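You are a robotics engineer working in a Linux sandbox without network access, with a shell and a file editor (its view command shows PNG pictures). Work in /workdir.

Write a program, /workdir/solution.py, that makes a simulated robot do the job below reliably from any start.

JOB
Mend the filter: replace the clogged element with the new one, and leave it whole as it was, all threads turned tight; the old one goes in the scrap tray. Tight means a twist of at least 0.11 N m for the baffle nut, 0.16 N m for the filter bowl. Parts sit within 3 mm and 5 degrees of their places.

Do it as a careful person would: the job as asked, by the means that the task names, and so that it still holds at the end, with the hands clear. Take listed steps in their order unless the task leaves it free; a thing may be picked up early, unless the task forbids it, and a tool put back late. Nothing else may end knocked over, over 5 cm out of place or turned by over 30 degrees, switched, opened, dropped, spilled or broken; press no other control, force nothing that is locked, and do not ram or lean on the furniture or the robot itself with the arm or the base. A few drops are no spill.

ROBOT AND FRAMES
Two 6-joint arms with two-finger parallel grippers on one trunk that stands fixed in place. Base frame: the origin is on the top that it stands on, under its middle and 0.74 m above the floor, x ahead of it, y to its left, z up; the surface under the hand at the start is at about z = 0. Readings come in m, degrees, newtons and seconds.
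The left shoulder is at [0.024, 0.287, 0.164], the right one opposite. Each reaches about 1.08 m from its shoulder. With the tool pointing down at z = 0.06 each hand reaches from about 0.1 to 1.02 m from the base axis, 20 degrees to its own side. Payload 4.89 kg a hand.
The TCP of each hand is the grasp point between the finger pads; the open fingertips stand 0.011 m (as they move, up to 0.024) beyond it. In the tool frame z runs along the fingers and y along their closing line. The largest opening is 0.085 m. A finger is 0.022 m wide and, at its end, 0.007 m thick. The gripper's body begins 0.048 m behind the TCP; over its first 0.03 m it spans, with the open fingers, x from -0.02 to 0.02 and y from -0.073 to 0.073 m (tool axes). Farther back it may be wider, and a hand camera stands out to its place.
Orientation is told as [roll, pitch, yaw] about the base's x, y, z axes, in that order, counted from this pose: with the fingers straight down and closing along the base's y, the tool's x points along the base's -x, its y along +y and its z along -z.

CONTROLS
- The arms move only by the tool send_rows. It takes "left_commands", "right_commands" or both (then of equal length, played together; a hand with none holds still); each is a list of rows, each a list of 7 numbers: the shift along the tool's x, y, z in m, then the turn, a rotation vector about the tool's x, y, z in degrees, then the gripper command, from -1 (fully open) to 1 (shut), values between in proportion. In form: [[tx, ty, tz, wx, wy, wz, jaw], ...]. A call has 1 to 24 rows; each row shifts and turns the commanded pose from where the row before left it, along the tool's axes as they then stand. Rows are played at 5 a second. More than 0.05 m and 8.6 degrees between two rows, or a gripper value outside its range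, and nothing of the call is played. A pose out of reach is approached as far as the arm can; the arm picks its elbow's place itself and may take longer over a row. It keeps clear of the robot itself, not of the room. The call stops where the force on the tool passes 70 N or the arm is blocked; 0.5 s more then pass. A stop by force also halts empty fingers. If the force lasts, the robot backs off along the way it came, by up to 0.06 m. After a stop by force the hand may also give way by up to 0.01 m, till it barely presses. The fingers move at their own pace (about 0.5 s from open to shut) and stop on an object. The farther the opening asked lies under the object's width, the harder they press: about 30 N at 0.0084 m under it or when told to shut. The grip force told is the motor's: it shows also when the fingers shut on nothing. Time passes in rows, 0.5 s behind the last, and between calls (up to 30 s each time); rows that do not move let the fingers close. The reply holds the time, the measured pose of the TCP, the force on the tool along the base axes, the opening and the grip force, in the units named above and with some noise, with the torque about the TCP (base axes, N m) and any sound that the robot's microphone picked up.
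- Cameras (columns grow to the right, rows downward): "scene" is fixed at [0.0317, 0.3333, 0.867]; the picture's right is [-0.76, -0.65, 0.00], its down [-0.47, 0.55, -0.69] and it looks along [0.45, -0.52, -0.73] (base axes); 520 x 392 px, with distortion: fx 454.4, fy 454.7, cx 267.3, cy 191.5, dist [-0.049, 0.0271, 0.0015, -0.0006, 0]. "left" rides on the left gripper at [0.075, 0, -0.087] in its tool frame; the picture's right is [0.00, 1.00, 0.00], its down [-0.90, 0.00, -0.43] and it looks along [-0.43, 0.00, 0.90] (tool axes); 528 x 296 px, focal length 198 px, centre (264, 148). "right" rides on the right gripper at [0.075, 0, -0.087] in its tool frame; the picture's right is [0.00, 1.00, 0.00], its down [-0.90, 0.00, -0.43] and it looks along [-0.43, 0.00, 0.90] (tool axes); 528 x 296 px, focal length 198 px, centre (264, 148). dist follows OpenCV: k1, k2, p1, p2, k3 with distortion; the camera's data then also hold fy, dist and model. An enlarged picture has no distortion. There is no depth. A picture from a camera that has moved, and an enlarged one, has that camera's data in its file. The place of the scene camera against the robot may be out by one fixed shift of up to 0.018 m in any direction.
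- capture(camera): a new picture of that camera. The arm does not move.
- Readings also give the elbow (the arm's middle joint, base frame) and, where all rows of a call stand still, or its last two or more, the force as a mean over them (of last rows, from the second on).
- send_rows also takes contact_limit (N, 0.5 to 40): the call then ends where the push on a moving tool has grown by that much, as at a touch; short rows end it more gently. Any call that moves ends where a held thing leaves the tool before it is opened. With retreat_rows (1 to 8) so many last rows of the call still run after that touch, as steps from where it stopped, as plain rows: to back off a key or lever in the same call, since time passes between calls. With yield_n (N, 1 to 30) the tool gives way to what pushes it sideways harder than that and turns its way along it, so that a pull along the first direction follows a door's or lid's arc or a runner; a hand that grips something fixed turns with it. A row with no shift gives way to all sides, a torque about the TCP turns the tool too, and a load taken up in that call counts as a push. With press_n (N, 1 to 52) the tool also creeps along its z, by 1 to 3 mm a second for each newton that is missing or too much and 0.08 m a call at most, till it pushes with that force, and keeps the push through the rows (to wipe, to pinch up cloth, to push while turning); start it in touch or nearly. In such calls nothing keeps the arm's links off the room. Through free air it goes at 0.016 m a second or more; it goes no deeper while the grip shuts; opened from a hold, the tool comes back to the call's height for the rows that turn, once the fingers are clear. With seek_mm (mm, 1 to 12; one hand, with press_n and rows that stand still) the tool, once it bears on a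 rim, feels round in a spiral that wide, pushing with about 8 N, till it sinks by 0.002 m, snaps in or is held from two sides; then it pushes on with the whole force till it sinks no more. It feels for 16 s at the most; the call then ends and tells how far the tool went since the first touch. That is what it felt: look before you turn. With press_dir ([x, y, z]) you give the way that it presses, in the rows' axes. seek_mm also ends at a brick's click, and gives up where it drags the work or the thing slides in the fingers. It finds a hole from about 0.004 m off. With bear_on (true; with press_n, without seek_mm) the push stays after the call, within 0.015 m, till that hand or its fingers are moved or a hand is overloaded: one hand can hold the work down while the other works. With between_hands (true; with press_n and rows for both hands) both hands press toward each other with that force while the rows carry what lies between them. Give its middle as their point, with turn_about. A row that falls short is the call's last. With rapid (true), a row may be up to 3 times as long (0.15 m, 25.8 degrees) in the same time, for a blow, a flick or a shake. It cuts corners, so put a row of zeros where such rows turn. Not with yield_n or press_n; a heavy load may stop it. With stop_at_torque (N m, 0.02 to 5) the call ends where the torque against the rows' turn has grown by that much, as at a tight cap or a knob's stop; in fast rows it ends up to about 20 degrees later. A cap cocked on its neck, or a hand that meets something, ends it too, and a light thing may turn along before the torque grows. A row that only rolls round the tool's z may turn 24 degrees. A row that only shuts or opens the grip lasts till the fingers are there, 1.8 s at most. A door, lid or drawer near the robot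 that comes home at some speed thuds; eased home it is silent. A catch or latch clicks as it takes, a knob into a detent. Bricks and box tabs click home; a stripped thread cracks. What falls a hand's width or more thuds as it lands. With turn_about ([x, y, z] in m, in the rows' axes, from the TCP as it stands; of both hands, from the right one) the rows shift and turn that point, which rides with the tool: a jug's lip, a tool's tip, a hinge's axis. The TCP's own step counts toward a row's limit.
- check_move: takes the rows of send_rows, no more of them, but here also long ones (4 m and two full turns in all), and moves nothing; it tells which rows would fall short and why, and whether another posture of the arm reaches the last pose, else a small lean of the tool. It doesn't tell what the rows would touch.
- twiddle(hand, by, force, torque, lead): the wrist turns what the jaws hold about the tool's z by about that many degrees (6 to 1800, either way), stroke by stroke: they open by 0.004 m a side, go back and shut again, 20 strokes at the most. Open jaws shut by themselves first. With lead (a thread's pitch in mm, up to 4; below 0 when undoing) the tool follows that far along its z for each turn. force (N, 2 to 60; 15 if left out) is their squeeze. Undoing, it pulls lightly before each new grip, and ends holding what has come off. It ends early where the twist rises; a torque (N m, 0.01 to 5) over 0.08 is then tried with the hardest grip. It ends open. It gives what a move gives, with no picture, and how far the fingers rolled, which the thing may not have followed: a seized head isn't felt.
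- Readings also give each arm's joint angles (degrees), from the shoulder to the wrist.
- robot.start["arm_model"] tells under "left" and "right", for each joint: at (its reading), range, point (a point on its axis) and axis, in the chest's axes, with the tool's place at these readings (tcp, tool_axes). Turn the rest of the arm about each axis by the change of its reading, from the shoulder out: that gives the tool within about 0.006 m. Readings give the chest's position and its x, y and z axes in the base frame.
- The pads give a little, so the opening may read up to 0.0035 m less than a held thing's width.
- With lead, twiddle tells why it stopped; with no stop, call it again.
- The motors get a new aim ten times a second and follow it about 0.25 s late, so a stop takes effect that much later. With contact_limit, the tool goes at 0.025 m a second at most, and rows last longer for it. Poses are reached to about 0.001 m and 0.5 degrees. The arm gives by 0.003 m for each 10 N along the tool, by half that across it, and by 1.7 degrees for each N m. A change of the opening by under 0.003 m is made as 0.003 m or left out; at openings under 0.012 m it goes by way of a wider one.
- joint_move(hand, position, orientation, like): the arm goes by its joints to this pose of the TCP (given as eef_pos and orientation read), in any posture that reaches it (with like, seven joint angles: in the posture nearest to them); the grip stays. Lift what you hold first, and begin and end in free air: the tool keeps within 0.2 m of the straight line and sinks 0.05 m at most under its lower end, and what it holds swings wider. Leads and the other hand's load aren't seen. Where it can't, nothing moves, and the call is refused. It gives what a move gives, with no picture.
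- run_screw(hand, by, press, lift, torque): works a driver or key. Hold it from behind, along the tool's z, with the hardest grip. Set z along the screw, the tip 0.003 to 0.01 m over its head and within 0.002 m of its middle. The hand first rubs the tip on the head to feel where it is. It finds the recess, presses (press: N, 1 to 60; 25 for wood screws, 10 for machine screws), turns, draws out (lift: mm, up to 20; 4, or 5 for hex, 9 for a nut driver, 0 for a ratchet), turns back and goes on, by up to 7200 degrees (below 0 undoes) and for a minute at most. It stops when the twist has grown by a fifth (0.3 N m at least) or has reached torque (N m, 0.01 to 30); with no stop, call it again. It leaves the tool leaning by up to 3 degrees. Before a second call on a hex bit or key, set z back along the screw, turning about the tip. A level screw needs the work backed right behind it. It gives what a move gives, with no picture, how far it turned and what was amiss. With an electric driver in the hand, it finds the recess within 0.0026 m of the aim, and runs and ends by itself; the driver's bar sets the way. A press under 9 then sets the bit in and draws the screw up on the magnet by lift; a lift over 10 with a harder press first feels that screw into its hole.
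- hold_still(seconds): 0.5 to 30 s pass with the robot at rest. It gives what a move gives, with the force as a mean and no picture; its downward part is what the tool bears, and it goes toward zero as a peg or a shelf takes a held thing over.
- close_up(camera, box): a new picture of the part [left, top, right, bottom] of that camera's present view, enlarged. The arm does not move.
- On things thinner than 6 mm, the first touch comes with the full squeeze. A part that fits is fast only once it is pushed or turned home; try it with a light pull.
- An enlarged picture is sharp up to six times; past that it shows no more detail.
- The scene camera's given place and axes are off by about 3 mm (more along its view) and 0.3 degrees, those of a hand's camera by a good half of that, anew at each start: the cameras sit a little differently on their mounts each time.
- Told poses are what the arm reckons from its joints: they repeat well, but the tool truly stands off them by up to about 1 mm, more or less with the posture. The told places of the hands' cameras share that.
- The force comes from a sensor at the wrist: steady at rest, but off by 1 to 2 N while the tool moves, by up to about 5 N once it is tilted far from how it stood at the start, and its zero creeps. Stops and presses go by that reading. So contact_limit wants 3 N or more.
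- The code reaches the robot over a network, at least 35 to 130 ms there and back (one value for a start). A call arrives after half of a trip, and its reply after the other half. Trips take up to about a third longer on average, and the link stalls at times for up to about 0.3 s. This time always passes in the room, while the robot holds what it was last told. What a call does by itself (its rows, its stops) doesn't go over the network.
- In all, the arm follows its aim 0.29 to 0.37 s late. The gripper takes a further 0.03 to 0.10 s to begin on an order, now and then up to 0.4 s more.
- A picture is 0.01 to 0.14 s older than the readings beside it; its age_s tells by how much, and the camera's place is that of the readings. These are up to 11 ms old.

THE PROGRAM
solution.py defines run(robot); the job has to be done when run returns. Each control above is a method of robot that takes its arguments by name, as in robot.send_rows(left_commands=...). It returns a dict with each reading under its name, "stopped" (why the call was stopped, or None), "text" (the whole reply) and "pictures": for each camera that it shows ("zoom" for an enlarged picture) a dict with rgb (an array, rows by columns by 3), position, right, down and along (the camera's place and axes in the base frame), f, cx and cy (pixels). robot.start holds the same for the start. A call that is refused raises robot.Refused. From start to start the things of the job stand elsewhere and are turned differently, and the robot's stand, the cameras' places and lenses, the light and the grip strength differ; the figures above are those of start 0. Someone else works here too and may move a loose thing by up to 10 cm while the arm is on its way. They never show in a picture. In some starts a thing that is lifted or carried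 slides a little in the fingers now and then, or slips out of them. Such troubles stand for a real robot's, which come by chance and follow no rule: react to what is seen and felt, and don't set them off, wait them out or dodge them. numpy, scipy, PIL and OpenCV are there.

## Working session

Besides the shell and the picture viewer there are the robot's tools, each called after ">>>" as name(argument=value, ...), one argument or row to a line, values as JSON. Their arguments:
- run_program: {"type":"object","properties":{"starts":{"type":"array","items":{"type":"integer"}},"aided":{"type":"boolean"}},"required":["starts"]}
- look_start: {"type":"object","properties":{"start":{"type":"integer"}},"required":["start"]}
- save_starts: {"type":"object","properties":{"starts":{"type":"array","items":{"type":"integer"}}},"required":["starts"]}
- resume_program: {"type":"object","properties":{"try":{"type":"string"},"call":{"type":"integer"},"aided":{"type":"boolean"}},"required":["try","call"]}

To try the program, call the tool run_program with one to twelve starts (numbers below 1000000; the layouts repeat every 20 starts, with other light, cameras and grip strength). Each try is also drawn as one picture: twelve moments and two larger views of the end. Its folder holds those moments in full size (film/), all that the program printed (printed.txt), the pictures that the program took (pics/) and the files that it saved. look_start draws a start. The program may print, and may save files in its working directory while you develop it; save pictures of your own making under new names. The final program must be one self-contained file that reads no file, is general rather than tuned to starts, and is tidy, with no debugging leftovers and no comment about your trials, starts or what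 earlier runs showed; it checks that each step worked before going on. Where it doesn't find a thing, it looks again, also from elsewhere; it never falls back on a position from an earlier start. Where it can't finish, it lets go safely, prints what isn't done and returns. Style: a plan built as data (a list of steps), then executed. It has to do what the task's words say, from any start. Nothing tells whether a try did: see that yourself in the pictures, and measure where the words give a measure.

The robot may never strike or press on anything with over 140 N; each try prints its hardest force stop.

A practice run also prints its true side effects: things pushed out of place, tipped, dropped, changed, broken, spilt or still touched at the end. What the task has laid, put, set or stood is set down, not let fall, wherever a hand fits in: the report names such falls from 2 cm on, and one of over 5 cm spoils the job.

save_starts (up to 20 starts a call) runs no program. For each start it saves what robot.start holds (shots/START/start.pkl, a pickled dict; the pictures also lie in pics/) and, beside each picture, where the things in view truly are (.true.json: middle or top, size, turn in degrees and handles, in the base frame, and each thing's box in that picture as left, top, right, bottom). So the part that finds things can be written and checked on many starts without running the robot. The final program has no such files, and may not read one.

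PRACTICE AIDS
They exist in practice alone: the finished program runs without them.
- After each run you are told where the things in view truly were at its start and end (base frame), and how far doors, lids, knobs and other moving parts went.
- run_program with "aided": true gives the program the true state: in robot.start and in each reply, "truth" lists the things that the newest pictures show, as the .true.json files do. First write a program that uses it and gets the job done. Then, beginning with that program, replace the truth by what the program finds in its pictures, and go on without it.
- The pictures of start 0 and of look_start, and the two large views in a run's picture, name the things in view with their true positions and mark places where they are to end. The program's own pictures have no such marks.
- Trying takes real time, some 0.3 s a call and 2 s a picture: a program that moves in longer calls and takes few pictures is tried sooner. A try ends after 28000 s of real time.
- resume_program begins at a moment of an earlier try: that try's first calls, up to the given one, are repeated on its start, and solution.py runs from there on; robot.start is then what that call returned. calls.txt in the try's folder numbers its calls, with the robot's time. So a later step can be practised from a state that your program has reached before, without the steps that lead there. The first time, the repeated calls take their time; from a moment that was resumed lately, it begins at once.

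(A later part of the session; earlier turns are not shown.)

```bash
cd /workdir/dev; ls; cat mk.sh; wc -l p_*.py; cat ev.sh; cat tr2.sh
```

```text
an.sh
bak
cases.py
data.py
drops1.py
drops2.py
dv.py
e1.py
e10.py
e11.py
e12.py
e13.py
e14.py
e15.py
e2.py
e3.py
e4.py
e5.py
e6.py
e7.py
e8.py
e9.py
ed.py
ev.sh
lib0.py
lib1.py
mk.sh
mont.py
mounts.pkl
nodrop.py
p_geom.py
p_hand.py
p_job.py
p_parts.py
p_table.py
p_view.py
probe.py
quiet.py
shapefit.py
t1.py
t2.py
t3.py
t4.py
t5.py
t6.py
tr.sh
tr2.sh
trace.py
v1.py
v10.py
v11.py
v12.py
v13.py
v2.py
v3.py
v4.py
v5.py
v6.py
v7.py
v8.py
v9.py
vis.py
x.py
#!/bin/bash
cd /workdir/dev; cat p_geom.py p_parts.py p_view.py p_table.py p_hand.py p_job.py "$@" > ../solution.py; python -m py_compile ../solution.py && wc -l ../solution.py
  158 p_geom.py
  128 p_hand.py
  654 p_job.py
   79 p_parts.py
   89 p_table.py
  187 p_view.py
 1295 total
#!/bin/bash
# ev.sh run [n] : one-line story
./tr2.sh $1 | grep "INJECT\|left the tool\|search ->\|nudge [a-z]\|fetch [a-z]\|shift [a-z]\|take_back\|close_on -> False\|confirm RAISES\|lower -> False\|slide_on -> False\|FAKED\|passed its\|blocked\|OutOfReach\|tighten -> False" | grep -v "\[0.3.*0.11[56]\|\[0.2.*0.11[56]" | tail -n +2| sed "s/err \[[^]]*\]//; s/ q .*//; s/search -> //; s/STOP send_rows the held thing left the tool;/SLIP/; s/close_on -> False/x/; s/INJECT (/INJ/; s/'//g; s/confirm RAISES Astray/cf!/; s/tilt //" | awk '{t=int($1);$1="";print t $0}' | sed 's/\(0\.[0-9][0-9][0-9]\)[0-9]/\1/g' | cut -c1-50 | head -${2:-30} | tr '\n' '|'; echo
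#!/bin/bash
# tr2.sh run from to : events only
f=$(ls -d /workdir/runs/$1)/trace.txt
awk -v a=${2:-0} -v b=${3:-99999} '$1+0>=a && $1+0<=b' $f | grep -v "survey ->\|held_square -> True\|lower -> True\|search [a-z]\|anyhow ->\|inspect ->\|find [a-z]\|yaw_as\|DROPS" | sed 's/stopped in row.*hand): the force on the tool changed by as much as was asked; the/touch/; s/stopped in row.*hand)://; s/the commanded pose.*now the//; s/  */ /g; s/\[ /[/g; s/ \]/]/g' | cut -c1-${W:-130}
```

```bash
cd /workdir/dev; cat p_geom.py p_parts.py p_view.py
```

```text
"""Replace the element of the air filter with the right hand and its camera."""
from dataclasses import dataclass, field
from itertools import product

import cv2
import numpy as np
from scipy import ndimage
from scipy.spatial.transform import Rotation

UP = np.array([0.0, 0.0, 1.0])
FINGERS_DOWN = np.diag([-1.0, 1.0, -1.0])
WIDEST = 0.085
SLACK = 0.014       # how much wider than a part the fingers open to pass it


class Trouble(Exception):
    """A step cannot be finished."""


class OutOfReach(Trouble):
    """The hand cannot get to a place."""


class Astray(Exception):
    """A part is not where it was thought to be."""


# ---------------------------------------------------------------- geometry

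def unit(v):
    return v / np.maximum(np.linalg.norm(v, axis=-1, keepdims=True), 1e-12)


def turned(vector):
    return Rotation.from_rotvec(vector).as_matrix()


def pose_of(position, yaw=0.0, lean=0.0):
    """A pose of the hand: x, y, z, roll, lean about the closing line, and yaw, which is never wrapped."""
    return np.array([*position, 0.0, lean, yaw])


def axes_of(pose):
    return Rotation.from_euler("xyz", pose[..., 3:], degrees=True).as_matrix() @ FINGERS_DOWN


def placed(points, poses):
    """Points of the tool frame in the base frame, for one pose or several."""
    return points @ np.swapaxes(axes_of(poses), -1, -2) + poses[..., None, :3]


def spaced(poses, step, turn):
    """The same way, in steps of at most this length and this turn."""
    way = [poses[0]]
    for a, b in zip(poses, poses[1:]):
        count = int(max(np.linalg.norm((b - a)[:3]) / step, np.linalg.norm((b - a)[3:]) / turn) + 0.999)
        way += [a + (b - a) * (k + 1) / count for k in range(count)]
    return np.array(way)


def at_height(place, z):
    """The same point or pose at another height."""
    return np.array([place[0], place[1], z, *place[3:]])


def raised(place, by):
    return at_height(place, place[2] + by)


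def apart(a, b):
    """Level distance between points."""
    return np.linalg.norm(np.asarray(a)[..., :2] - np.asarray(b)[..., :2], axis=-1)


def direction(tilt, heading):
    tilt, heading = np.radians([tilt, heading])
    return np.array([np.sin(tilt) * np.cos(heading), np.sin(tilt) * np.sin(heading), np.cos(tilt)])


def tilt_of(axis):
    return np.degrees(np.arccos(np.clip(axis[2], -1, 1)))


def frame_about(axis):
    side = unit(np.cross(UP if abs(axis[2]) < 0.9 else [0.0, 1.0, 0.0], axis))
    return np.stack([side, np.cross(axis, side), axis], axis=1)


def span(reach, step):
    return np.arange(-round(reach / step), round(reach / step) + 1) * step


def grid(xs, ys, zs):
    return np.stack(np.meshgrid(xs, ys, zs, indexing="ij"), axis=-1).reshape(-1, 3)


class Shape:
    """A body of revolution about its middle. The section is a list of corners
    (radius in mm, height in mm, shows as a line), outward along the bottom first."""

    CELLS = 4000

    def __init__(self, section):
        section = np.array(section, float)
        corners = section[:, :2] / 1000
        self.radius, self.height = corners.max(axis=0)
        self.solid = np.zeros((int(self.height * self.CELLS) + 4, int(self.radius * self.CELLS) + 4), np.uint8)
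        cv2.fillPoly(self.solid, [np.round(corners * self.CELLS + [0, 1]).astype(np.int32)], 1)
        self.solid = cv2.erode(self.solid, np.ones((3, 3), np.uint8))
        self.corners = corners - [0, self.height / 2]
        rings = []
        for a, b, sharp in zip(self.corners, np.roll(self.corners, -1, axis=0), np.roll(section[:, 2], -1)):
            if a[0] > 0 or b[0] > 0:
                normal = unit(np.array([b[1] - a[1], a[0] - b[0]]))
                shares = np.linspace(0, 1, int(np.linalg.norm(b - a) / 0.002) + 2)
                rings += [[*(a + t * (b - a)), *normal, sharp * (t == 1)] for t in shares]
        self.rings = np.array(rings)

    def depth_below(self, axis):
        """How far the lowest point lies under the middle."""
        return np.max(self.corners[:, 0] * np.hypot(axis[0], axis[1]) - self.corners[:, 1] * axis[2])

    def surface(self, middle, axis):
        """Points all over it."""
        angles = np.linspace(0, 2 * np.pi, 32, endpoint=False)
        r, z = self.rings[::2, :2, None].transpose(1, 0, 2)
        points = np.stack([r * np.cos(angles), r * np.sin(angles), z + 0 * angles], axis=-1)
        return points.reshape(-1, 3) @ frame_about(axis).T + middle

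    def hidden(self, points, eye):
        path = points[:, None] + unit(eye - points)[:, None] * np.arange(0.001, 0.08, 0.001)[:, None]
        rows = np.round((path[..., 2] + self.height / 2) * self.CELLS + 1).astype(int)
        columns = np.round(np.hypot(path[..., 0], path[..., 1]) * self.CELLS).astype(int)
        last_row, last_column = np.array(self.solid.shape) - 1
        return self.solid[rows.clip(0, last_row), columns.clip(0, last_column)].any(axis=1)

    def outline(self, middle, axis, eye):
        """Points on the edges seen from the eye, each with the normal of the plane through edge and eye."""
        frame = frame_about(axis)
        eye = (eye - middle) @ frame
        r, z, out, up, sharp = self.rings.T
        angles = np.linspace(0, 2 * np.pi, 60, endpoint=False)
        spokes = np.stack([np.cos(angles), np.sin(angles), 0 * angles], axis=1)
        facing = out[:, None] * (spokes @ eye - r[:, None]) + (up * (eye[2] - z))[:, None] > 0
        following = np.roll(facing, -1, axis=0)
        i, j = np.nonzero((r[:, None] > 0) & ((facing != following) | (facing & (sharp[:, None] > 0))))
        points = spokes[j] * r[i, None] + UP * z[i, None]
        normals = unit(np.cross(np.cross(UP, spokes[j]), eye - points))
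        grazing = (r - up * (eye[2] - z) / np.maximum(out, 1e-6)) / max(np.hypot(eye[0], eye[1]), 1e-6)
        k = np.nonzero((np.abs(grazing) < 1) & (out > 0.1))[0]
        for side in (-1, 1):
            angles = np.arctan2(eye[1], eye[0]) + side * np.arccos(grazing[k])
            spokes = np.stack([np.cos(angles), np.sin(angles), 0 * angles], axis=1)
            points = np.vstack([points, spokes * r[k, None] + UP * z[k, None]])
            normals = np.vstack([normals, spokes * out[k, None] + UP * up[k, None]])
        seen = ~self.hidden(points, eye)
        return points[seen] @ frame.T + middle, normals[seen] @ frame.T



# ---------------------------------------------------------------- the parts

@dataclass(eq=False)
class Part:
    """What a part is like (metres, degrees, N m), and where it was last seen."""

    name: str
    shape: Shape
    colour: tuple               # ranges of redness, blueness and lightness against the bare table
    seat: float                 # height of its underside when it sits in the filter
    hold: float = 0.0           # height over its underside at which the pads take it
    rests: tuple = (0, 90)      # tilts at which it stays put on the table
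    reversible: bool = False
    snaps: bool = False
    pitch: float = 0.0
    turns: int = 0
    torque: float = 0.0
    tight: bool = False         # turned or pushed home by the hand
    set_down: bool = False      # lowered onto the table or the tray by the hand
    middle: np.ndarray = None
    axis: np.ndarray = field(default_factory=UP.copy)

    @property
    def dark(self):
        return self.colour[2][1] < -0.5

    @property
    def bottom(self):
        return self.middle[2] - self.shape.depth_below(self.axis)

    @property
    def top(self):
        return self.middle[2] + self.shape.depth_below(-self.axis)

    @property
    def upright(self):
        return tilt_of(self.axis) < 4

    @property
    def opening(self):
        """How far the fingers open to pass it."""
        return 2 * self.shape.radius + SLACK

    def settle(self, middle, axis):
        self.middle, self.axis = middle, -axis if self.reversible and axis[2] < 0 else axis


BLUE = ((-0.80, -0.08), (0.33, 1.00), (-1.8, 0.4))
GREY = ((-0.26, -0.14), (0.16, 0.30), (-0.5, 0.9))
BLACK = ((-0.19, -0.01), (0.05, 0.29), (-3.0, -0.75))
BROWN = ((0.05, 0.42), (-0.32, -0.04), (-1.5, 0.1))
WHITE = ((-0.15, -0.06), (0.08, 0.20), (-0.5, 1.0))
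RED = ((0.45, 1.60), (-0.20, 0.40), (-2.0, 0.3))
BARE = ((-0.05, 0.05), (-0.05, 0.06), (-0.9, 0.6))

DOME = [(24.55, 62, 0), (22.1, 72, 0), (13.6, 78.5, 0), (4.5, 80, 1), (4.4, 87.2, 0), (3.2, 89, 0), (0, 89, 0)]
GUARD_WALL = [(27.8, 0, 0), (28.5, 0.7, 0), (28.5, 57, 0), (27.6, 58, 0), (25.7, 58, 0), (25.4, 57.3, 0)]
FILTER = Shape([(0, 0, 0), *GUARD_WALL, (24.55, 56, 0), *DOME])
GUARD = Shape([(25.4, 0.7, 0), (25.7, 0, 0), *GUARD_WALL])
BOWL = Shape([(0, 0, 0), (24.55, 0, 1), *DOME])
NUT = Shape([(0, 0, 0), (16.7, 0, 0), (16.9, 0.3, 0), (16.9, 2.2, 0), (16.5, 3, 0), (11.7, 3, 0), (11.5, 15, 0),
             (0, 15, 0)])
ELEMENT = Shape([(8.05, 1.3, 0), (8.9, 0, 1), (14.2, 0, 0), (15.03, 0.8, 0), (15.03, 34.8, 0), (14.1, 36, 0),
                 (8.9, 36, 1), (8.05, 34.7, 0)])
HEAD_TOP, HEAD_REACH, STUD_TOP = 0.036, 0.065, 0.091
TRAY_FLOOR, TRAY_RIM = 0.004, 0.03


def make_parts():
    parts = [
        Part("guard", GUARD, BLUE, 0.036, hold=0.035, snaps=True),
        Part("bowl", BOWL, GREY, 0.036, hold=0.041, pitch=0.002, turns=3, torque=0.3),
        Part("nut", NUT, BLACK, 0.081, hold=0.0155, rests=(0, 112, 180), pitch=0.00125, turns=6, torque=0.2),
        Part("old element", ELEMENT, BROWN, 0.045, hold=0.027, reversible=True),
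        Part("new element", ELEMENT, WHITE, 0.045, hold=0.027, reversible=True),
    ]
    return {part.name: part for part in parts}

# ---------------------------------------------------------------- pictures

def sample(image, pixels):
    """Values of an image at (column, row) places of any array shape."""
    flat = pixels.reshape(-1, 2).astype(np.float32)
    padded = np.pad(flat, ((0, 1000 - len(flat) % 1000), (0, 0))).reshape(-1, 1000, 2) - 0.5
    values = cv2.remap(image, padded, None, cv2.INTER_LINEAR, borderMode=cv2.BORDER_REPLICATE)
    return values.reshape(-1, *image.shape[2:])[:len(flat)].reshape(pixels.shape[:-1] + image.shape[2:])


def contrast(change):
    """Size of a relative change of red, green and blue, with hue counting double."""
    red, green, blue = np.moveaxis(change, -1, 0)
    return np.sqrt(green ** 2 + 4 * (red - green) ** 2 + 4 * (blue - green) ** 2)


def fingertip(opening):
    """How far the fingers reach beyond the TCP."""
    return 0.024 - 0.013 * (opening / WIDEST) ** 3


class Camera:
    """Where the hand camera sits in the tool frame, and the hue that the bare table has in it."""

    def __init__(self, place, axes):
        self.told_place, self.told_axes = place, axes
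        self.table_hue = None
        self.correct(np.zeros(6))

    def correct(self, error):
        self.error = error.copy()
        self.place = self.told_place + self.told_axes @ error[:3]
        self.axes = self.told_axes @ turned(error[3:])


class View:
    """A picture of the hand camera, with the pose of the hand that took it."""

    def __init__(self, picture, camera, pose, opening):
        self.camera, self.tcp, self.tool, self.opening = camera, pose[:3], axes_of(pose), opening
        self.focal, self.centre = picture["f"], np.array([picture["cx"], picture["cy"]], float)
        self.rgb = cv2.GaussianBlur(np.asarray(picture["rgb"], np.float32), (0, 0), 0.7)
        self.size = np.array(self.rgb.shape[1::-1])
        red, green, blue = np.moveaxis(np.log(cv2.GaussianBlur(self.rgb, (0, 0), 0.7) + 8), 2, 0)
        self.tones = np.dstack([red - green, blue - green, green])

    @property
    def eye(self):
        return self.tcp + self.tool @ self.camera.place

    @property
    def axes(self):
        return self.tool @ self.camera.axes

    def project(self, points):
        local = (points - self.eye) @ self.axes
        return self.centre + self.focal * local[..., :2] / np.maximum(local[..., 2:], 1e-3)

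    def within(self, pixels):
        return ((pixels > 3) & (pixels < self.size - 3)).all(axis=-1)

    def shows(self, points, behind_too=False):
        """Which points are in the picture and not covered by the hand (or backed by it)."""
        clear = self.within(self.project(points))
        eye, ray = self.camera.place, (points - self.eye) @ self.tool
        for x in (0.012, 0.0, -0.012):
            share = (x - eye[0]) / np.minimum(ray[..., 0], -1e-6)
            beside = np.abs(eye[1] + share * ray[..., 1]) - self.opening / 2
            z = eye[2] + share * ray[..., 2]
            tip = fingertip(self.opening) + 0.002 - 0.8 * np.maximum(beside - 0.012, 0)
            clear &= ~(((share < 1) | behind_too) & ((z < -0.04) | ((beside > -0.0005) & (z < tip))))
        return clear

    def mask(self, colour):
        """1 where the picture has this colour, taken against the bare table."""
        hue = self.tones[..., :2] - self.camera.table_hue
        table = np.linalg.norm(hue, axis=2) < 0.05
        light = self.tones[..., 2] - np.median(self.tones[..., 2][table] if table.sum() > 500 else self.tones[..., 2])
        low, high = np.array(colour).T
        tones = np.dstack([hue, light])
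        glare = (self.rgb.max(axis=2) > 245) & (high[2] > 0.8)
        return (((tones > low) & (tones < high)).all(axis=2) | glare).astype(np.float32)

    def edges_across(self, points, normals, offsets):
        """Strength of the edge at these offsets (m) along the normals."""
        depth = (points - self.eye) @ self.axes[:, 2:]
        flat = (normals @ self.axes)[:, :2]
        length = np.linalg.norm(flat, axis=1, keepdims=True)
        way = (flat / length)[:, None]
        pixels = self.project(points)[:, None] + way * (self.focal / depth / length * offsets)[..., None]
        along = way[..., ::-1] * [1, -1]
        ahead, behind = (sample(self.rgb, pixels + side * way + along) + sample(self.rgb, pixels + side * way - along)
                         for side in (1, -1))
        return contrast((ahead - behind) / (ahead.mean(axis=1, keepdims=True) + 30))

    def edge_points(self, part, middle, axis):
        points, normals = part.shape.outline(middle, axis, self.eye)
        keep = self.shows(points, behind_too=part.dark)
        return points[keep], normals[keep]


def fit(part, middle, axis, views, loose, reach=0.002, camera=None):
    """Pull a part's outline onto the edges in the views. `loose` tells how far the pose may be out
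    (x, y, z in m, two tilts in radians); a camera, if given, has its place on the hand corrected too.
    Gives the middle, the axis, and the share of the outline that lies on an edge."""
    spread = np.array([*loose, *([0.002] * 3 + [0.003] * 3 if camera else [])]) + 1e-9
    moved = np.concatenate([np.zeros(5), camera.error if camera else []])
    for window in reach * np.array([1, 1, 0.7, 0.5, 0.35, 0.25, 0, 0]):
        rows, gaps, weights = [], [], []
        for view in views:
            points, normals = view.edge_points(part, middle, axis)
            if len(points) < 20:
                continue
            width = max(window, 0.0005, 1.5 * np.linalg.norm(middle - view.eye) / view.focal)
            offsets = np.linspace(-1.5 * width, 1.5 * width, 31)
            strength = view.edges_across(points, normals, offsets)
            before, peak, after = strength[:, :-2], strength[:, 1:-1], strength[:, 2:]
            merit = np.sqrt(peak) * np.exp(-0.5 * (offsets[1:-1] / width) ** 2) * ((peak >= before) & (peak > after))
            best = (np.arange(len(points)), merit.argmax(axis=1))
            nudge = (after - before)[best] / np.maximum((4 * peak - 2 * before - 2 * after)[best], 1e-6)
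            gap = offsets[1:-1][best[1]] + nudge.clip(-0.5, 0.5) * (offsets[1] - offsets[0])
            clarity = (merit[best] > 0) * np.clip(peak[best] / 0.08 - 0.5, 0, 1)
            columns = [normals, np.cross(points - middle, normals) @ frame_about(axis)[:, :2]]
            if camera:
                columns += [-normals @ view.axes, -np.cross(points - view.eye, normals) @ view.axes]
            rows.append(np.hstack(columns) * spread / 0.001)
            gaps.append(gap / 0.001)
            weights.append(clarity / (1 + (gap / (0.6 * width)) ** 2) ** 2)
        if not rows:
            return middle, axis, 0.0
        rows, gaps, weights = np.vstack(rows), np.concatenate(gaps), np.concatenate(weights)
        step = spread * np.linalg.solve((rows.T * weights) @ rows + np.eye(len(spread)),
                                        (rows.T * weights) @ gaps - moved / spread)
        moved += step
        middle, axis = middle + step[:3], turned(frame_about(axis)[:, :2] @ step[3:5]) @ axis
        if camera:
            camera.correct(moved[5:])
    return middle, axis, weights.mean()


def match(part, views, poses, shifts, loose, tries=1, grain=0.002):
    """Try the poses (middle, axis) at all shifts, and fit the likeliest few.
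    Gives the best middle and axis, and how well its edges and colour agree with the views (0 to 1)."""
    slopes, masks = [], []
    for view in views:
        blur = max(grain / 2 * view.focal / np.linalg.norm(poses[0][0] - view.eye), 0.7)
        tones = cv2.GaussianBlur(np.log(view.rgb + 15), (0, 0), blur)
        slopes.append([3 * blur * np.gradient(tones, axis=k) for k in (1, 0)])
        masks.append(cv2.GaussianBlur(view.mask(part.colour), (0, 0), blur))

    def colour_agrees(middle, axis, shifts):
        points = part.shape.surface(middle, axis)[::11]
        hits = np.hstack([sample(mask, view.project(points[view.shows(points)] + shifts[:, None]))
                          for view, mask in zip(views, masks)])
        return np.minimum(1.0, 0.1 + 3 * hits.sum(axis=1) / max(hits.shape[1], 1))

    ranking = []
    for middle, axis in poses:
        edges = []
        for view, (by_column, by_row) in zip(views, slopes):
            points, normals = (values[::2] for values in view.edge_points(part, middle, axis))
            if len(points) >= 10:
                way, pixels = unit((normals @ view.axes)[:, :2]), view.project(points + shifts[:, None])
                slope = sample(by_column, pixels) * way[:, :1] + sample(by_row, pixels) * way[:, 1:]
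                edges.append(np.tanh(contrast(slope) / 0.25))
        if edges:
            scores = np.hstack(edges).mean(axis=1) * colour_agrees(middle, axis, shifts)
            ranking.append((scores.max(), middle + shifts[scores.argmax()], axis))
    results = [(*poses[0], 0.0)]
    for _, middle, axis in sorted(ranking, key=lambda entry: -entry[0])[:tries]:
        middle, axis, support = fit(part, middle, axis, views, loose, grain)
        if support > 0 and middle[2] > part.shape.depth_below(axis) - 0.004:
            results.append((middle, axis, support * colour_agrees(middle, axis, np.zeros((1, 3)))[0]))
    return max(results, key=lambda result: result[2])


def window_heading(views, middle):
    """Heading of the windows of the upright guard, which repeat every 60 degrees."""
    total = 0
    for view in views:
        x, y, _ = view.eye - middle
        headings = np.degrees(np.arctan2(y, x)) + np.arange(-29.5, 30)
        wall = raised(middle, 0.008) + [GUARD.radius * direction(90, heading) for heading in headings]
        total += (1 - sample(view.mask(BLUE), view.project(wall))) @ np.exp(6j * np.radians(headings))
    return np.degrees(np.angle(total)) / 6
```

```bash
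cd /workdir/dev; cat p_table.py p_hand.py
```

```text
# ---------------------------------------------------------------- the table

class Table:
    """The table top as cells, each with the most that can stand on it by what has been seen past it."""

    CELL = 0.005
    CORNER = np.array([0.0, -0.6])
    UNSEEN = 0.28

    def __init__(self):
        self.cells = grid(np.arange(125), np.arange(241), [0]).reshape(125, 241, 3) * self.CELL
        self.cells[..., :2] += self.CORNER
        self.heights = np.full(self.cells.shape[:2], self.UNSEEN)

    def index(self, points):
        steps = np.round((points[..., :2] - self.CORNER) / self.CELL).astype(int)
        return tuple(np.moveaxis(steps.clip(0, np.array(self.heights.shape) - 1), -1, 0))

    def learn(self, view):
        bare, red = (cv2.erode(view.mask(colour), np.ones((3, 3), np.uint8)) for colour in (BARE, RED))
        for z in np.arange(0, self.UNSEEN, 0.01):
            unknown = self.heights > z
            pixels = view.project(self.cells[unknown] + z * UP)
            free = view.within(pixels) & (sample(bare if z < TRAY_RIM else bare + red, pixels) > 0.9)
            self.heights[unknown] = np.where(free, z, self.heights[unknown])

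    def clear(self, points):
        """Take a thing off the map that is known by its own shape."""
        covered = np.zeros_like(self.heights)
        covered[self.index(points)] = 1
        self.heights[self.grown(covered, 0.01) > 0] = 0

    def share(self, views, colour, z):
        """For each cell, the share of the views that show this colour at height z."""
        points = self.cells + z * UP
        seen = [view.shows(points) for view in views]
        hits = [sample(view.mask(colour), view.project(points)) * shown for view, shown in zip(views, seen)]
        return sum(hits) / np.maximum(sum(seen), min(len(views), 2))

    def around(self, values, inner, outer):
        """For each cell, the mean of the values in a ring about it."""
        ticks = np.arange(-20, 21) * self.CELL
        distance = np.hypot(ticks[:, None], ticks)
        ring = (distance >= inner) & (distance <= outer)
        return cv2.filter2D(values.astype(np.float32), -1, ring / ring.sum())

    def likely_places(self, part, views, levels):
        """(promise, middle) of the blobs of the part's colour and size, the likeliest first.
        Those count most that have bare table about them, and that stand where nothing stood before."""
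        radius, reach = part.shape.radius, np.hypot(part.shape.radius, part.shape.height / 2)
        shares = [self.share(views, part.colour, z) for z in levels]
        blobs = [self.around(share ** 2 * (self.grown(self.heights, 0.01) < 0.2), 0, radius + 0.002) for share in shares]
        best = ndimage.gaussian_filter(np.max(blobs, axis=0), 1)
        peaks = (best == ndimage.maximum_filter(best, 2 * int(radius / self.CELL) + 1)) & (best > 0.05)
        places = self.cells[peaks] + np.array(levels)[np.argmax(blobs, axis=0)[peaks], None] * UP
        alone = 1 - self.around(shares[0], reach + 0.003, reach + 0.015)
        bare = self.around(self.share(views, BARE, 0.0) + self.share(views, RED, TRAY_FLOOR), reach + 0.005, reach + 0.025)
        new = self.around(self.heights < levels[0], 0, radius)
        promise = best * alone ** 2 * (0.2 + bare) * (0.5 + new)
        return sorted(zip(promise[peaks], places), key=lambda entry: -entry[0])

    def find_tray(self, views):
        """The corners of the tray's rim, or None."""
        red = ndimage.binary_fill_holes(self.share(views, RED, TRAY_RIM - 0.004) > 0.55)
        labels, count = ndimage.label(red)
        for label in 1 + np.argsort(-ndimage.sum(red, labels, range(1, count + 1))):
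            box = cv2.minAreaRect(self.cells[labels == label][:, :2].astype(np.float32))
            if 0.08 < min(box[1]) < 0.12 and 0.11 < max(box[1]) < 0.15:
                return cv2.boxPoints(box)
        return None


    def grown(self, heights, margin):
        size = 2 * round(margin / self.CELL) + 1
        return cv2.dilate(heights, cv2.getStructuringElement(cv2.MORPH_ELLIPSE, (size, size)))

    def crowding(self, heights, points):
        """For each row of points, how many lie in or close to something that stands on the table."""
        total = 0
        for margin, weight in ((0.0, 1.0), (0.005, 0.4), (0.015, 0.1), (0.03, 0.02)):
            under = self.grown(heights, margin)[self.index(points)]
            inside = (under > 0) * np.clip((under - points[..., 2]) / 0.008 + 0.5, 0, 1)
            total += weight * (inside.sum(axis=-1) + 10 * inside.max(axis=-1))
        return total

    def room(self, taken):
        """For each cell, the distance to the nearest of the taken ones."""
        return ndimage.distance_transform_edt(~taken) * self.CELL


# ---------------------------------------------------------------- the hand

PAD = 0.013     # how far the middle of the closed pads lies beyond the TCP
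SHOULDERS = {"left": np.array([0.06, 0.42, 0.0]), "right": np.array([0.06, -0.42, 0.0])}
BODY = np.vstack([
    grid([0.06, 0.088], [-0.022, 0, 0.022], [-0.07]),
    *([radius * direction(90, heading) - behind * UP for heading in range(0, 360, 20)]
      for radius, behind in ((0.045, 0.08), (0.06, 0.14), (0.07, 0.2), (0.07, 0.26), (0.07, 0.31)))])


def finger_points(opening):
    """Points on the outside of the fingers, in the tool frame."""
    half, tip = opening / 2, fingertip(opening)
    slices = [(0.011, [half - 0.004, half, half + 0.007], tip), (0.011, [half + 0.01], tip - 0.02),
              (0.011, [half + 0.02], -0.025), (0.02, [0.02, half + 0.03], -0.048)]
    return np.vstack([grid([-x, 0, x], [*ys, *-np.array(ys)], [z]) for x, ys, z in slices])


def alike(poses, pose):
    """How much each of the poses puts the fingers as the one does, from 0 to 1."""
    _, closing, along = np.abs(np.sum(axes_of(poses) * axes_of(pose), axis=1)).T
    return np.exp(-(apart(poses, pose) / 0.012) ** 2 - (1 - closing) / 0.06 - (1 - along) / 0.1)


class Hand:
    """One arm. `aim` is the pose that it was last told to take, `pose` the one that it reports."""

    def __init__(self, robot, side):
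        self.robot, self.side, self.jaw, self.sounds = robot, side, -1.0, ""
        self.read(robot.start)
        self.aim = self.pose
        picture, tool = robot.start["pictures"][side], axes_of(self.pose)
        self.lens = np.array([picture["f"], picture["cx"], picture["cy"]], float)
        self.frame = np.array(np.shape(picture["rgb"])[1::-1])
        axes = np.array([picture[name] for name in ("right", "down", "along")]).T
        self.camera = Camera((picture["position"] - self.pose[:3]) @ tool, tool.T @ axes)

    def read(self, reply):
        position, angles, joints, self.opening, self.squeeze = (
            reply[f"{self.side}_{name}"]
            for name in ("eef_pos", "orientation", "joint angles", "opening", "grasp_force"))
        self.pose = np.array([*position, *angles], float)
        wound = (joints[0] - joints[6]) * (1 if self.side == "right" else -1)
        self.pose[5] += 360 * round((wound - self.pose[5]) / 360)
        self.sounds += str(reply.get("heard", ""))
        return reply

    @property
    def holding(self):
        return self.jaw == 1 and self.opening > 0.018 and self.squeeze > 5

    def body(self, poses):
        """For each pose, points on the gripper's body and camera, and under the wrist where that hangs low."""
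        fingers = axes_of(poses)[..., 2]
        wrist = poses[:, :3] - 0.242 * fingers
        across = np.cross(UP, wrist - SHOULDERS[self.side])
        joint = wrist + 0.1 * unit(np.cross(across, fingers))
        under = joint[:, None] + grid(span(0.12, 0.03), span(0.12, 0.03), [-0.06])
        under[under[..., 2] > 0.15] += UP
        return np.concatenate([placed(BODY, poses), under], axis=1)

    def rows(self, poses, step, turn):
        way = spaced([self.aim, *poses], step, turn)
        axes = axes_of(way)
        return [[*map(float, [*(b - a)[:3] @ before, *Rotation.from_matrix(before.T @ after).as_rotvec(degrees=True)]),
                 self.jaw] for a, b, before, after in zip(way, way[1:], axes, axes[1:])]

    def send(self, rows, **options):
        return self.read(self.robot.send_rows(**{f"{self.side}_commands": rows}, **options))

    def stay(self, rows=1, **options):
        return self.send([[0.0] * 6 + [self.jaw]] * rows, **options)

    def can_reach(self, poses):
        rows = self.rows(poses, 0.5, 90)
        return not rows or "every row is in reach" in self.robot.check_move(**{f"{self.side}_commands": rows})["text"]

    def move(self, *poses, step=0.04, **options):
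        """Go through the poses. Tells whether the hand got to the last."""
        rows = self.rows(poses, step, 8)
        for first in range(0, len(rows), 24):
            reply = self.send(rows[first:first + 24], **options)
            if reply["stopped"] or "out of reach" in reply["text"]:
                self.aim = self.pose
                return False
        self.aim = poses[-1]
        return True

    def feel(self, z, force):
        """Go slowly up or down to a height. Tells whether something was in the way."""
        return not self.move(at_height(self.aim, z), step=0.003, contact_limit=force)

    def centre(self, pose):
        """Go to a pose, and work off what is left over sideways. A jog up or down frees the joints."""
        self.move(np.array([*self.aim[:2], *pose[2:]]) if apart(pose, self.pose) < 0.002 else pose)
        for jog in (0.001, -0.001, 0.001, -0.001):
            if apart(pose, self.pose) > 0.0004:
                self.move(self.aim + [*(pose - self.pose)[:2].clip(-0.002, 0.002), jog, 0, 0, 0])

    def open_to(self, width):
        self.jaw = max(1 - 2 * float(width) / WIDEST, -1.0)
        self.stay()

    def shut(self):
        self.jaw = 1.0
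        self.stay()

    def twiddle(self, by, **options):
        """Gives how far the fingers rolled, and why they stopped, if they did."""
        reply = self.read(self.robot.twiddle(hand=self.side, by=float(by), **options))
        self.aim = self.pose
        self.jaw = 1.0 if self.squeeze > 5 else max(1 - 2 * self.opening / WIDEST, -1.0)
        return abs(reply.get("fingers rolled", 0)), reply["stopped"] or ""

    def look(self, point=None, radius=0.0):
        """A view of everything, or an enlarged one of what lies within the radius of a point."""
        self.read(self.robot.hold_still(seconds=0.5))
        box = np.array([0, 0, *self.frame])
        if point is not None:
            local = ((point - self.pose[:3]) @ axes_of(self.pose) - self.camera.place) @ self.camera.axes
            scale = self.lens[0] / max(local[2], 0.01)
            half = self.frame / 2 * np.clip(2 * scale * radius / self.frame[1], 1 / 6, 1)
            middle = np.clip(self.lens[1:] + scale * local[:2], half, self.frame - half)
            box = np.round([*middle - half, *middle + half])
        picture = self.robot.close_up(camera=self.side, box=[int(edge) for edge in box])["pictures"]["zoom"]
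        return View(picture, self.camera, self.pose, self.opening)
```

```bash
cd /workdir/dev; sed -n 1,340p p_job.py
```

```text
# ---------------------------------------------------------------- the work

LOOKOUTS = [pose_of(position, yaw) for *position, yaw in (
    (0.40, -0.15, 0.38, 0), (0.33, -0.10, 0.30, 0), (0.21, -0.10, 0.30, 0), (0.24, -0.08, 0.30, 90),
    (0.22, 0.08, 0.30, 0), (0.24, 0.08, 0.30, -90), (0.33, 0.08, 0.30, 0))]
RESTS = {"left": pose_of((0.45, 0.47, 0.42)), "right": pose_of((0.45, -0.47, 0.42))}
SURE = 0.4          # agreement with the pictures from which a part counts as seen
CERTAIN = 0.45      # and from which there is no need to look further
MOST_LEAN = 45


class Job:
    def __init__(self, robot):
        self.hand, self.idle_hand = Hand(robot, "right"), Hand(robot, "left")
        self.table, self.parts = Table(), make_parts()
        self.filter = Part("filter", FILTER, BLUE, HEAD_TOP)
        self.tray, self.windows = None, 0.0
        self.false_leads = []                   # in this step: places where the part was sought in vain,
        self.balks = []                         # places where it could not be taken,
        self.goes = []                          # and poses that the hand has gone to
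        self.held, self.load = None, None       # the part in the hand; its middle and axis in the tool frame

    # ---- what is known

    def located(self, part):
        return part.middle is not None and self.tray is not None

    def on_stud(self, part):
        return part.middle is not None and part.upright and apart(part.middle, self.filter.middle) < 0.003

    def in_place(self, part):
        return self.on_stud(part) and abs(part.bottom - part.seat) < 0.002

    def fitted(self, part):
        return self.in_place(part) and part.tight

    def inside_tray(self, points):
        """How far points lie inside the tray's rim."""
        middle, sides = self.tray.mean(axis=0), np.diff(self.tray[:3], axis=0)
        return np.min(np.linalg.norm(sides, axis=1) / 2 - np.abs((points[..., :2] - middle) @ unit(sides).T), axis=-1)

    def scrapped(self, part):
        return (part.middle is not None and self.inside_tray(part.middle) > 0.012 and part.bottom < 0.01
                and (part.set_down or len(self.balks) > 3))

    def shifted(self, part):
        return part.set_down

    def set_aside(self, part):
        return (part.middle is not None and part.upright and part.bottom < 0.003
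                and apart(part.middle, self.filter.middle) > 0.09 and self.inside_tray(part.middle) < 0)

    def obstacles(self, but=None):
        """The height of what stands on each cell of the table, but for one part."""
        heights, cells = self.table.heights.copy(), self.table.cells
        if self.tray is not None:
            heights[self.inside_tray(cells) > -0.003] = TRAY_RIM
            heights[self.inside_tray(cells) > 0.01] = TRAY_FLOOR
        if self.filter.middle is not None:
            off = apart(cells, self.filter.middle)
            heights = np.where(off < HEAD_REACH, np.minimum(heights, HEAD_TOP), heights)
            heights[off < 0.008] = STUD_TOP
        for part in self.parts.values():
            if part is not but and part.middle is not None:
                points = part.shape.surface(part.middle, part.axis)
                np.maximum.at(heights, self.table.index(points), points[:, 2])
        return heights

    # ---- getting about

    def fingers(self, opening):
        """Points on the fingers and on what they hold, in the tool frame."""
        load = [self.held.shape.surface(*self.load)[::11]] if self.held else []
        return np.vstack([finger_points(opening), *load])

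    def crowding(self, heights, poses, openings):
        """For each pose, how hard the hand is pressed for room there."""
        fingers = np.array([placed(self.fingers(opening), pose) for pose, opening in zip(poses, openings)])
        return self.table.crowding(heights, fingers) + self.table.crowding(heights, self.hand.body(poses))

    def ways_to(self, goal):
        """Ways across with the hand upright, with the turn before or after the crossing; the better first.
        A load is kept as low as what is under it allows, and rather goes round things than over them."""
        start, heights, fingers, ways = self.hand.aim, self.obstacles(self.held), self.fingers(self.hand.opening), []
        aside, level = 0.07 * unit(np.cross(UP, (goal - start)[:3])), min(start[2], goal[2])
        for yaw, bend in product((goal[5], start[5]), (0, -1, 1) if self.held else (0,)):
            crossing = [pose_of(place, yaw) for place in (start[:3], (start + goal)[:3] / 2 + bend * aside, goal[:3])]
            corners = [start, pose_of(start[:3], start[5]), *crossing, pose_of(goal[:3], goal[5]), goal]
            way = spaced(corners, 0.02 if self.held else 0.04, 8)
            way[:, 2] = level if self.held else np.maximum(way[:, 2], 0.2)
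            points = np.concatenate([placed(fingers, way), self.hand.body(way)], axis=1)
            under = self.table.grown(heights, 0.02)[self.table.index(points)].clip(0.022, 0.14)
            need = way[:, 2] + np.maximum(np.max(under - points[..., 2], axis=1) + 0.018, 0)
            need[[0, -1]] = np.maximum(need[[0, -1]], [start[2], goal[2]])
            steps = np.abs(np.arange(len(way)) - np.arange(len(way))[:, None])
            way[:, 2] = np.max(need - 0.015 * np.maximum(steps - 1, 0), axis=1)
            crowding = self.crowding(heights, way, [self.hand.opening] * len(way)).max()
            ways.append((crowding + 3 * np.sum(way[:, 2] - level + 0.01), way))
        return [way for _, way in sorted(ways, key=lambda entry: entry[0])]

    def travel(self, goal, beyond=()):
        """Go to a pose if it, and the poses beyond it, can be reached. Tells whether they can."""
        for way in self.ways_to(goal):
            if self.hand.can_reach([*way[::len(way) // 16 + 1], goal, *beyond]):
                for poses, step in ((way[:1], 0.012), (way, 0.03), ([goal], 0.02)):
                    arrived = self.hand.move(*poses, step=step if self.held else 0.045)
                    self.check_hold()
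                    if not arrived:
                        raise Astray
                return True
        return False

    def approach(self, options, part, gap):
        """Of the (cost, pose, opening) options, take one in reach that is cheap, has room and hasn't been
        tried before, and stop over it."""
        costs, poses, openings = map(np.array, zip(*options))
        costs += self.crowding(self.obstacles(part), poses, openings) + sum(20 * alike(poses, go) for go in self.goes)
        for index in np.argsort(costs)[:80]:
            pose = poses[index]
            if self.travel(raised(pose, gap(pose)), [pose]):
                self.goes.append(pose.copy())
                return pose, openings[index]
        raise OutOfReach(f"the hand can't get there with the {part.name}")

    def rest(self, hand):
        pose = RESTS[hand.side]
        hand.move(at_height(hand.aim, pose[2]), pose)

    # ---- finding things

    def look_from(self, poses, point=None, radius=0.0):
        return [self.hand.look(point, radius) for pose in poses if self.travel(pose)]

    def survey(self, turn=0):
        """Look the table over, and note what is bare and where the tray is."""
        views = self.look_from([pose + [0, 0, 0, 0, 0, turn] for pose in LOOKOUTS])
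        if not views:
            raise Trouble("the table can't be looked over")
        if self.hand.camera.table_hue is None:
            points = grid(np.arange(0.12, 0.35, 0.005), span(0.25, 0.005), [0.0])
            tones = [sample(view.tones, view.project(points[view.shows(points)])) for view in views]
            self.hand.camera.table_hue = np.median(np.vstack(tones), axis=0)[:2]
        for view in views:
            self.table.learn(view)
        tray = self.table.find_tray(views)
        self.tray = self.tray if tray is None else tray
        return views

    def find_filter(self, views):
        """Find the filter's axis. Views from all round it also show how the camera sits on the hand."""
        level, loose = HEAD_TOP + FILTER.height / 2, [0.003, 0.003, 0, 0, 0]
        shifts = grid(span(0.03, 0.003), span(0.03, 0.003), [0])
        found = [match(self.filter, views, [(at_height(place, level), UP)], shifts, loose)
                 for _, place in self.table.likely_places(self.parts["guard"], views, [0.065])[:4]]
        middle, _, agreement = max(found, key=lambda result: result[2], default=(None, None, 0))
        if agreement < 0.25:
            return
        views = []
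        for yaw in (0, 90, 180, -90):
            if self.hand.move(pose_of(at_height(middle, self.hand.aim[2]), self.hand.aim[5]),
                              pose_of(at_height(middle, 0.16), self.hand.aim[5]), pose_of(at_height(middle, 0.16), yaw)):
                views.append(self.hand.look(raised(middle, -0.01), 0.058))
        for reach in (0.006, 0.002):
            middle, _, agreement = fit(self.filter, middle, UP, views, loose, reach, self.hand.camera)
        if agreement > 0.55 and len(views) > 2:
            self.filter.middle = middle
            for part in self.parts.values():
                if part.name != "new element":
                    part.settle(at_height(middle, part.seat + part.shape.height / 2), UP)
            self.windows = window_heading(views, self.parts["guard"].middle)
        else:
            self.hand.camera.correct(np.zeros(6))

    def on_axis(self, part, views):
        """The best match of the part standing on the filter's axis; the guard is matched with the bowl in it."""
        shown = self.filter if part.snaps else part
        seated = at_height(self.filter.middle, part.seat + shown.shape.height / 2)
        middle, axis, agreement = match(shown, views, [(seated, UP)], grid([0], [0], np.arange(0, 0.06, 0.001)),
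                                        [0.0005, 0.0005, 0.002, 0, 0])
        return raised(middle, (part.shape.height - shown.shape.height) / 2), axis, agreement

    def at_rest(self, part, views, place):
        """The best match of the part standing or lying near a place."""
        shifts = grid(span(0.024, 0.003), span(0.024, 0.003), [0, 0.005])
        results = [self.on_axis(part, views)] if apart(place, self.filter.middle) < 0.04 else []
        for tilt in part.rests:
            lying = tilt % 180 > 0
            headings = range(0, 180 if part.reversible else 360, 15) if lying else [0]
            axes = [direction(tilt, heading) for heading in headings]
            poses = [(at_height(place, part.shape.depth_below(axis)), axis) for axis in axes]
            results.append(match(part, views, poses, shifts, [0.003, 0.003, 0.002, 0.03 * lying, 0.15 * lying], 2, 0.003))
        return max(results, key=lambda result: result[2])

    def anyhow(self, part, views, place):
        """The best match of the part near a place at any height and tilt, as when it leans on something."""
        axes = [direction(tilt, heading) for tilt in range(0, 91 if part.reversible else 181, 15)
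                for heading in np.linspace(0, 360, int(1 + 20 * np.sin(np.radians(tilt))), endpoint=False)]
        shifts = grid(span(0.016, 0.004), span(0.016, 0.004), span(0.02, 0.005))
        middle, axis, _ = match(part, views, [(place, axis) for axis in axes], shifts, [0.004] * 3 + [0.15] * 2, 6, 0.004)
        slides = span(0.036, 0.002)[:, None] * axis
        return match(part, views, [(middle, axis), (middle, -axis)], slides, [0.002] * 3 + [0.05] * 2, 2)

    def inspect(self, part, place):
        """The best match of the part near a place, seen enlarged from three sides."""
        stands = np.clip(place[:2] + [[0, -0.13], [-0.07, 0], [0, 0.13]], [0.21, -0.2], [0.35, 0.16])
        views = self.look_from([pose_of((*stand, 0.3)) for stand in stands], place, 0.04 + part.shape.height / 2)
        best = self.at_rest(part, views, place)
        if best[2] < CERTAIN + 0.1:
            middle, axis, agreement = self.anyhow(part, views, place)
            best = max(best, (middle, axis, agreement - 0.08), key=lambda result: result[2])
        return best

    def plausible(self, place):
        """A weight for a place: parts seldom stray far from the filter, or lie where they were sought in vain."""
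        misses = sum(apart(place, lead) < 0.02 for lead in self.false_leads)
        return 0.3 ** misses / (1 + (apart(place, self.filter.middle) / 0.25) ** 6)

    def suspects(self, part, views):
        """The few places at which the views seem to show the part, the likeliest first."""
        places = self.table.likely_places(part, views, [0.9 * part.shape.radius, 0.7 * part.shape.height])
        places = sorted([(promise * self.plausible(place), place) for promise, place in places], key=lambda e: -e[0])
        scores = [(promise * self.at_rest(part, views, place)[2] ** 3, place) for promise, place in places[:6]]
        scores.append((max(0.25 * self.on_axis(part, views)[2] ** 3, 0.01), self.filter.middle))
        return [place for _, place in sorted(scores, key=lambda entry: -entry[0])[:3]]

    def search(self, part, views):
        """Inspect the places where the views seem to show the part."""
        best = (None, UP, SURE)
        for place in self.suspects(part, views):
            if best[2] < CERTAIN:
                seen = self.inspect(part, place)
                self.false_leads += [place] * int(seen[2] < SURE)
                best = max(best, seen, key=lambda result: result[2])
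        middle, axis, _ = best
        part.settle(middle, -axis if part.snaps and axis @ part.axis < 0 else axis)
        if part.middle is not None and part.bottom < 0.01:
            self.table.clear(part.shape.surface(part.middle, part.axis))

    def find(self, part):
        """Look the table over for the part, with the hand turned anew each time. It may have fallen into the guard."""
        guard = self.parts["guard"]
        for turn in (0, 45, -45, 0, 20):
            self.hand.open_to(part.opening)
            self.search(part, self.survey(turn))
            inside = turn == 45 if part.middle is None else guard.middle is not None and apart(part.middle, guard.middle) < 0.02
            if inside and part is not guard and guard.set_down:
                self.table.heights[apart(self.table.cells, guard.middle) < 0.02] = TRAY_RIM
                self.shift(guard)
            elif part.middle is not None:
                return
        raise Trouble(f"the {part.name} is nowhere to be seen")

    def confirm(self, part):
        """Check from close by that the part is still there, and correct its place."""
        view = self.hand.look(part.middle, 0.015 + np.hypot(part.shape.radius, part.shape.height / 2))
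        if self.on_stud(part):
            middle, axis, agreement = self.on_axis(part, [view])
        else:
            middle, axis, agreement = match(
                part, [view], [(part.middle, part.axis)], grid(span(0.008, 0.002), span(0.008, 0.002), [0]),
                [0.003, 0.003, 0, 0, 0.1 * (45 < tilt_of(part.axis) < 135)])
        if agreement < SURE - 0.05:
            self.false_leads.append(part.middle)
            raise Astray
        part.settle(middle, axis)

    # ---- taking a part

    def check_hold(self):
        if self.held and not self.hand.holding:
            self.held = None
            raise Astray

    def carried(self, pose):
        """The middle and the axis of the held part with the hand in this pose."""
        return placed(self.load[0][None], pose)[0], axes_of(pose) @ self.load[1]

    def measure_load(self):
        """See how the part lies between the pads. Tells whether that could be made out."""
        part, tool = self.held, axes_of(self.hand.pose)
        view = self.hand.look(self.carried(self.hand.pose)[0], 0.012 + max(part.shape.radius, part.shape.height / 2))
        self.check_hold()
        middle, axis = self.carried(self.hand.pose)
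        best = match(part, [view], [(middle, axis)], grid(span(0.003, 0.001), span(0.002, 0.001), [0]) @ tool.T,
                     [0.002, 0.002, 0.0003, 0.002, 0.002])
        if best[2] < 0.6:
            poses = [(middle, turned(tool[:, 1] * np.radians(angle)) @ axis) for angle in span(24, 3)]
            shifts = grid(span(0.008, 0.001), [0], np.arange(-0.006, 0.021, 0.002)) @ tool.T
            slid = match(part, [view], poses, shifts, [0.002] * 3 + [0.05] * 2, 3)
            best = slid if slid[2] > best[2] + 0.15 else best
        if best[2] > SURE:
            self.load = ((best[0] - self.hand.pose[:3]) @ tool, best[1] @ tool)
        return best[2] > SURE

    def held_square(self):
        """Whether the part sits along the fingers and in the middle of the pads."""
        part, seen = self.held, self.measure_load()
        middle, axis = self.load
        return (seen and abs(middle[0]) < (0.0013 if part.pitch else 0.0025) and axis[2] < -0.9
                and abs(middle[2] - (PAD + part.hold - part.shape.height / 2)) < 0.004
                and abs(axis[0]) * part.shape.height < 0.003)

    def grips(self, part):
        """(cost, pose, opening) of the ways to take the part. The nearer the fingers point along its axis, the
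        cheaper. A lying part may also be taken off its middle, or by its ends."""
        tilt, heading = tilt_of(part.axis), np.degrees(np.arctan2(part.axis[1], part.axis[0]))
        height, lying = part.shape.height, MOST_LEAN < tilt < 180 - MOST_LEAN
        yaws = span(180, 15) if part.upright or tilt > 170 else heading + span(180, 180)
        leans = [*span(MOST_LEAN, 15), *([tilt, -tilt] if 0 < tilt < MOST_LEAN else [])]
        shifts = [0, -0.25 * height, 0.2 * height] if lying else [(part.hold - height / 2) * (tilt < 90)]
        ways = [(yaw, lean, shift, part.opening) for yaw in yaws for lean in leans for shift in shifts]
        if lying and not part.pitch:
            ways += [(heading + turn, 0, 0, height + SLACK) for turn in (-90, 90)]
        for yaw, lean, shift, opening in [(0, 0, shifts[0], part.opening)] if self.on_stud(part) else ways:
            pad = part.middle + shift * part.axis
            fingers = axes_of(pose_of(pad, yaw, lean))[:, 2]
            lowest = part.bottom + 0.0045 + 0.011 * (abs(fingers[2]) + np.hypot(fingers[0], fingers[1]))
            along = abs(fingers @ part.axis) if part.reversible else -fingers @ part.axis
            cost = 0.15 * np.degrees(np.arccos(min(along, 1))) + 0.002 * abs(yaw) + 200 * abs(shift) * lying
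            yield cost, pose_of(at_height(pad, max(pad[2], lowest)) - PAD * fingers, yaw, lean), opening

    def over(self, part, pose):
        """How far over a pose the open fingers are clear of the part."""
        return part.top + 0.02 - placed(finger_points(part.opening), pose)[:, 2].min()

    def nudge(self, part):
        """Push the part a little way into the open with the shut fingers."""
        surface, heights, options = part.shape.surface(part.middle, part.axis), self.obstacles(part), []
        for heading in span(150, 30):
            way = direction(90, heading)
            ahead = self.table.crowding(heights, surface[::23] + 0.025 * way)
            for z in np.linspace(part.bottom + 0.006, part.top - 0.008, 4):
                back = np.max((part.middle - surface[surface[:, 2] > z - 0.003]) @ way)
                tip = at_height(part.middle - (back + 0.015) * way, z)
                options.append((0.3 * ahead + 50 * z, pose_of(raised(tip, fingertip(0)), heading), 0.0))
        pose, _ = self.approach(options, part, lambda pose: self.over(part, pose) + 0.01)
        self.hand.shut()
        above = self.hand.aim
```

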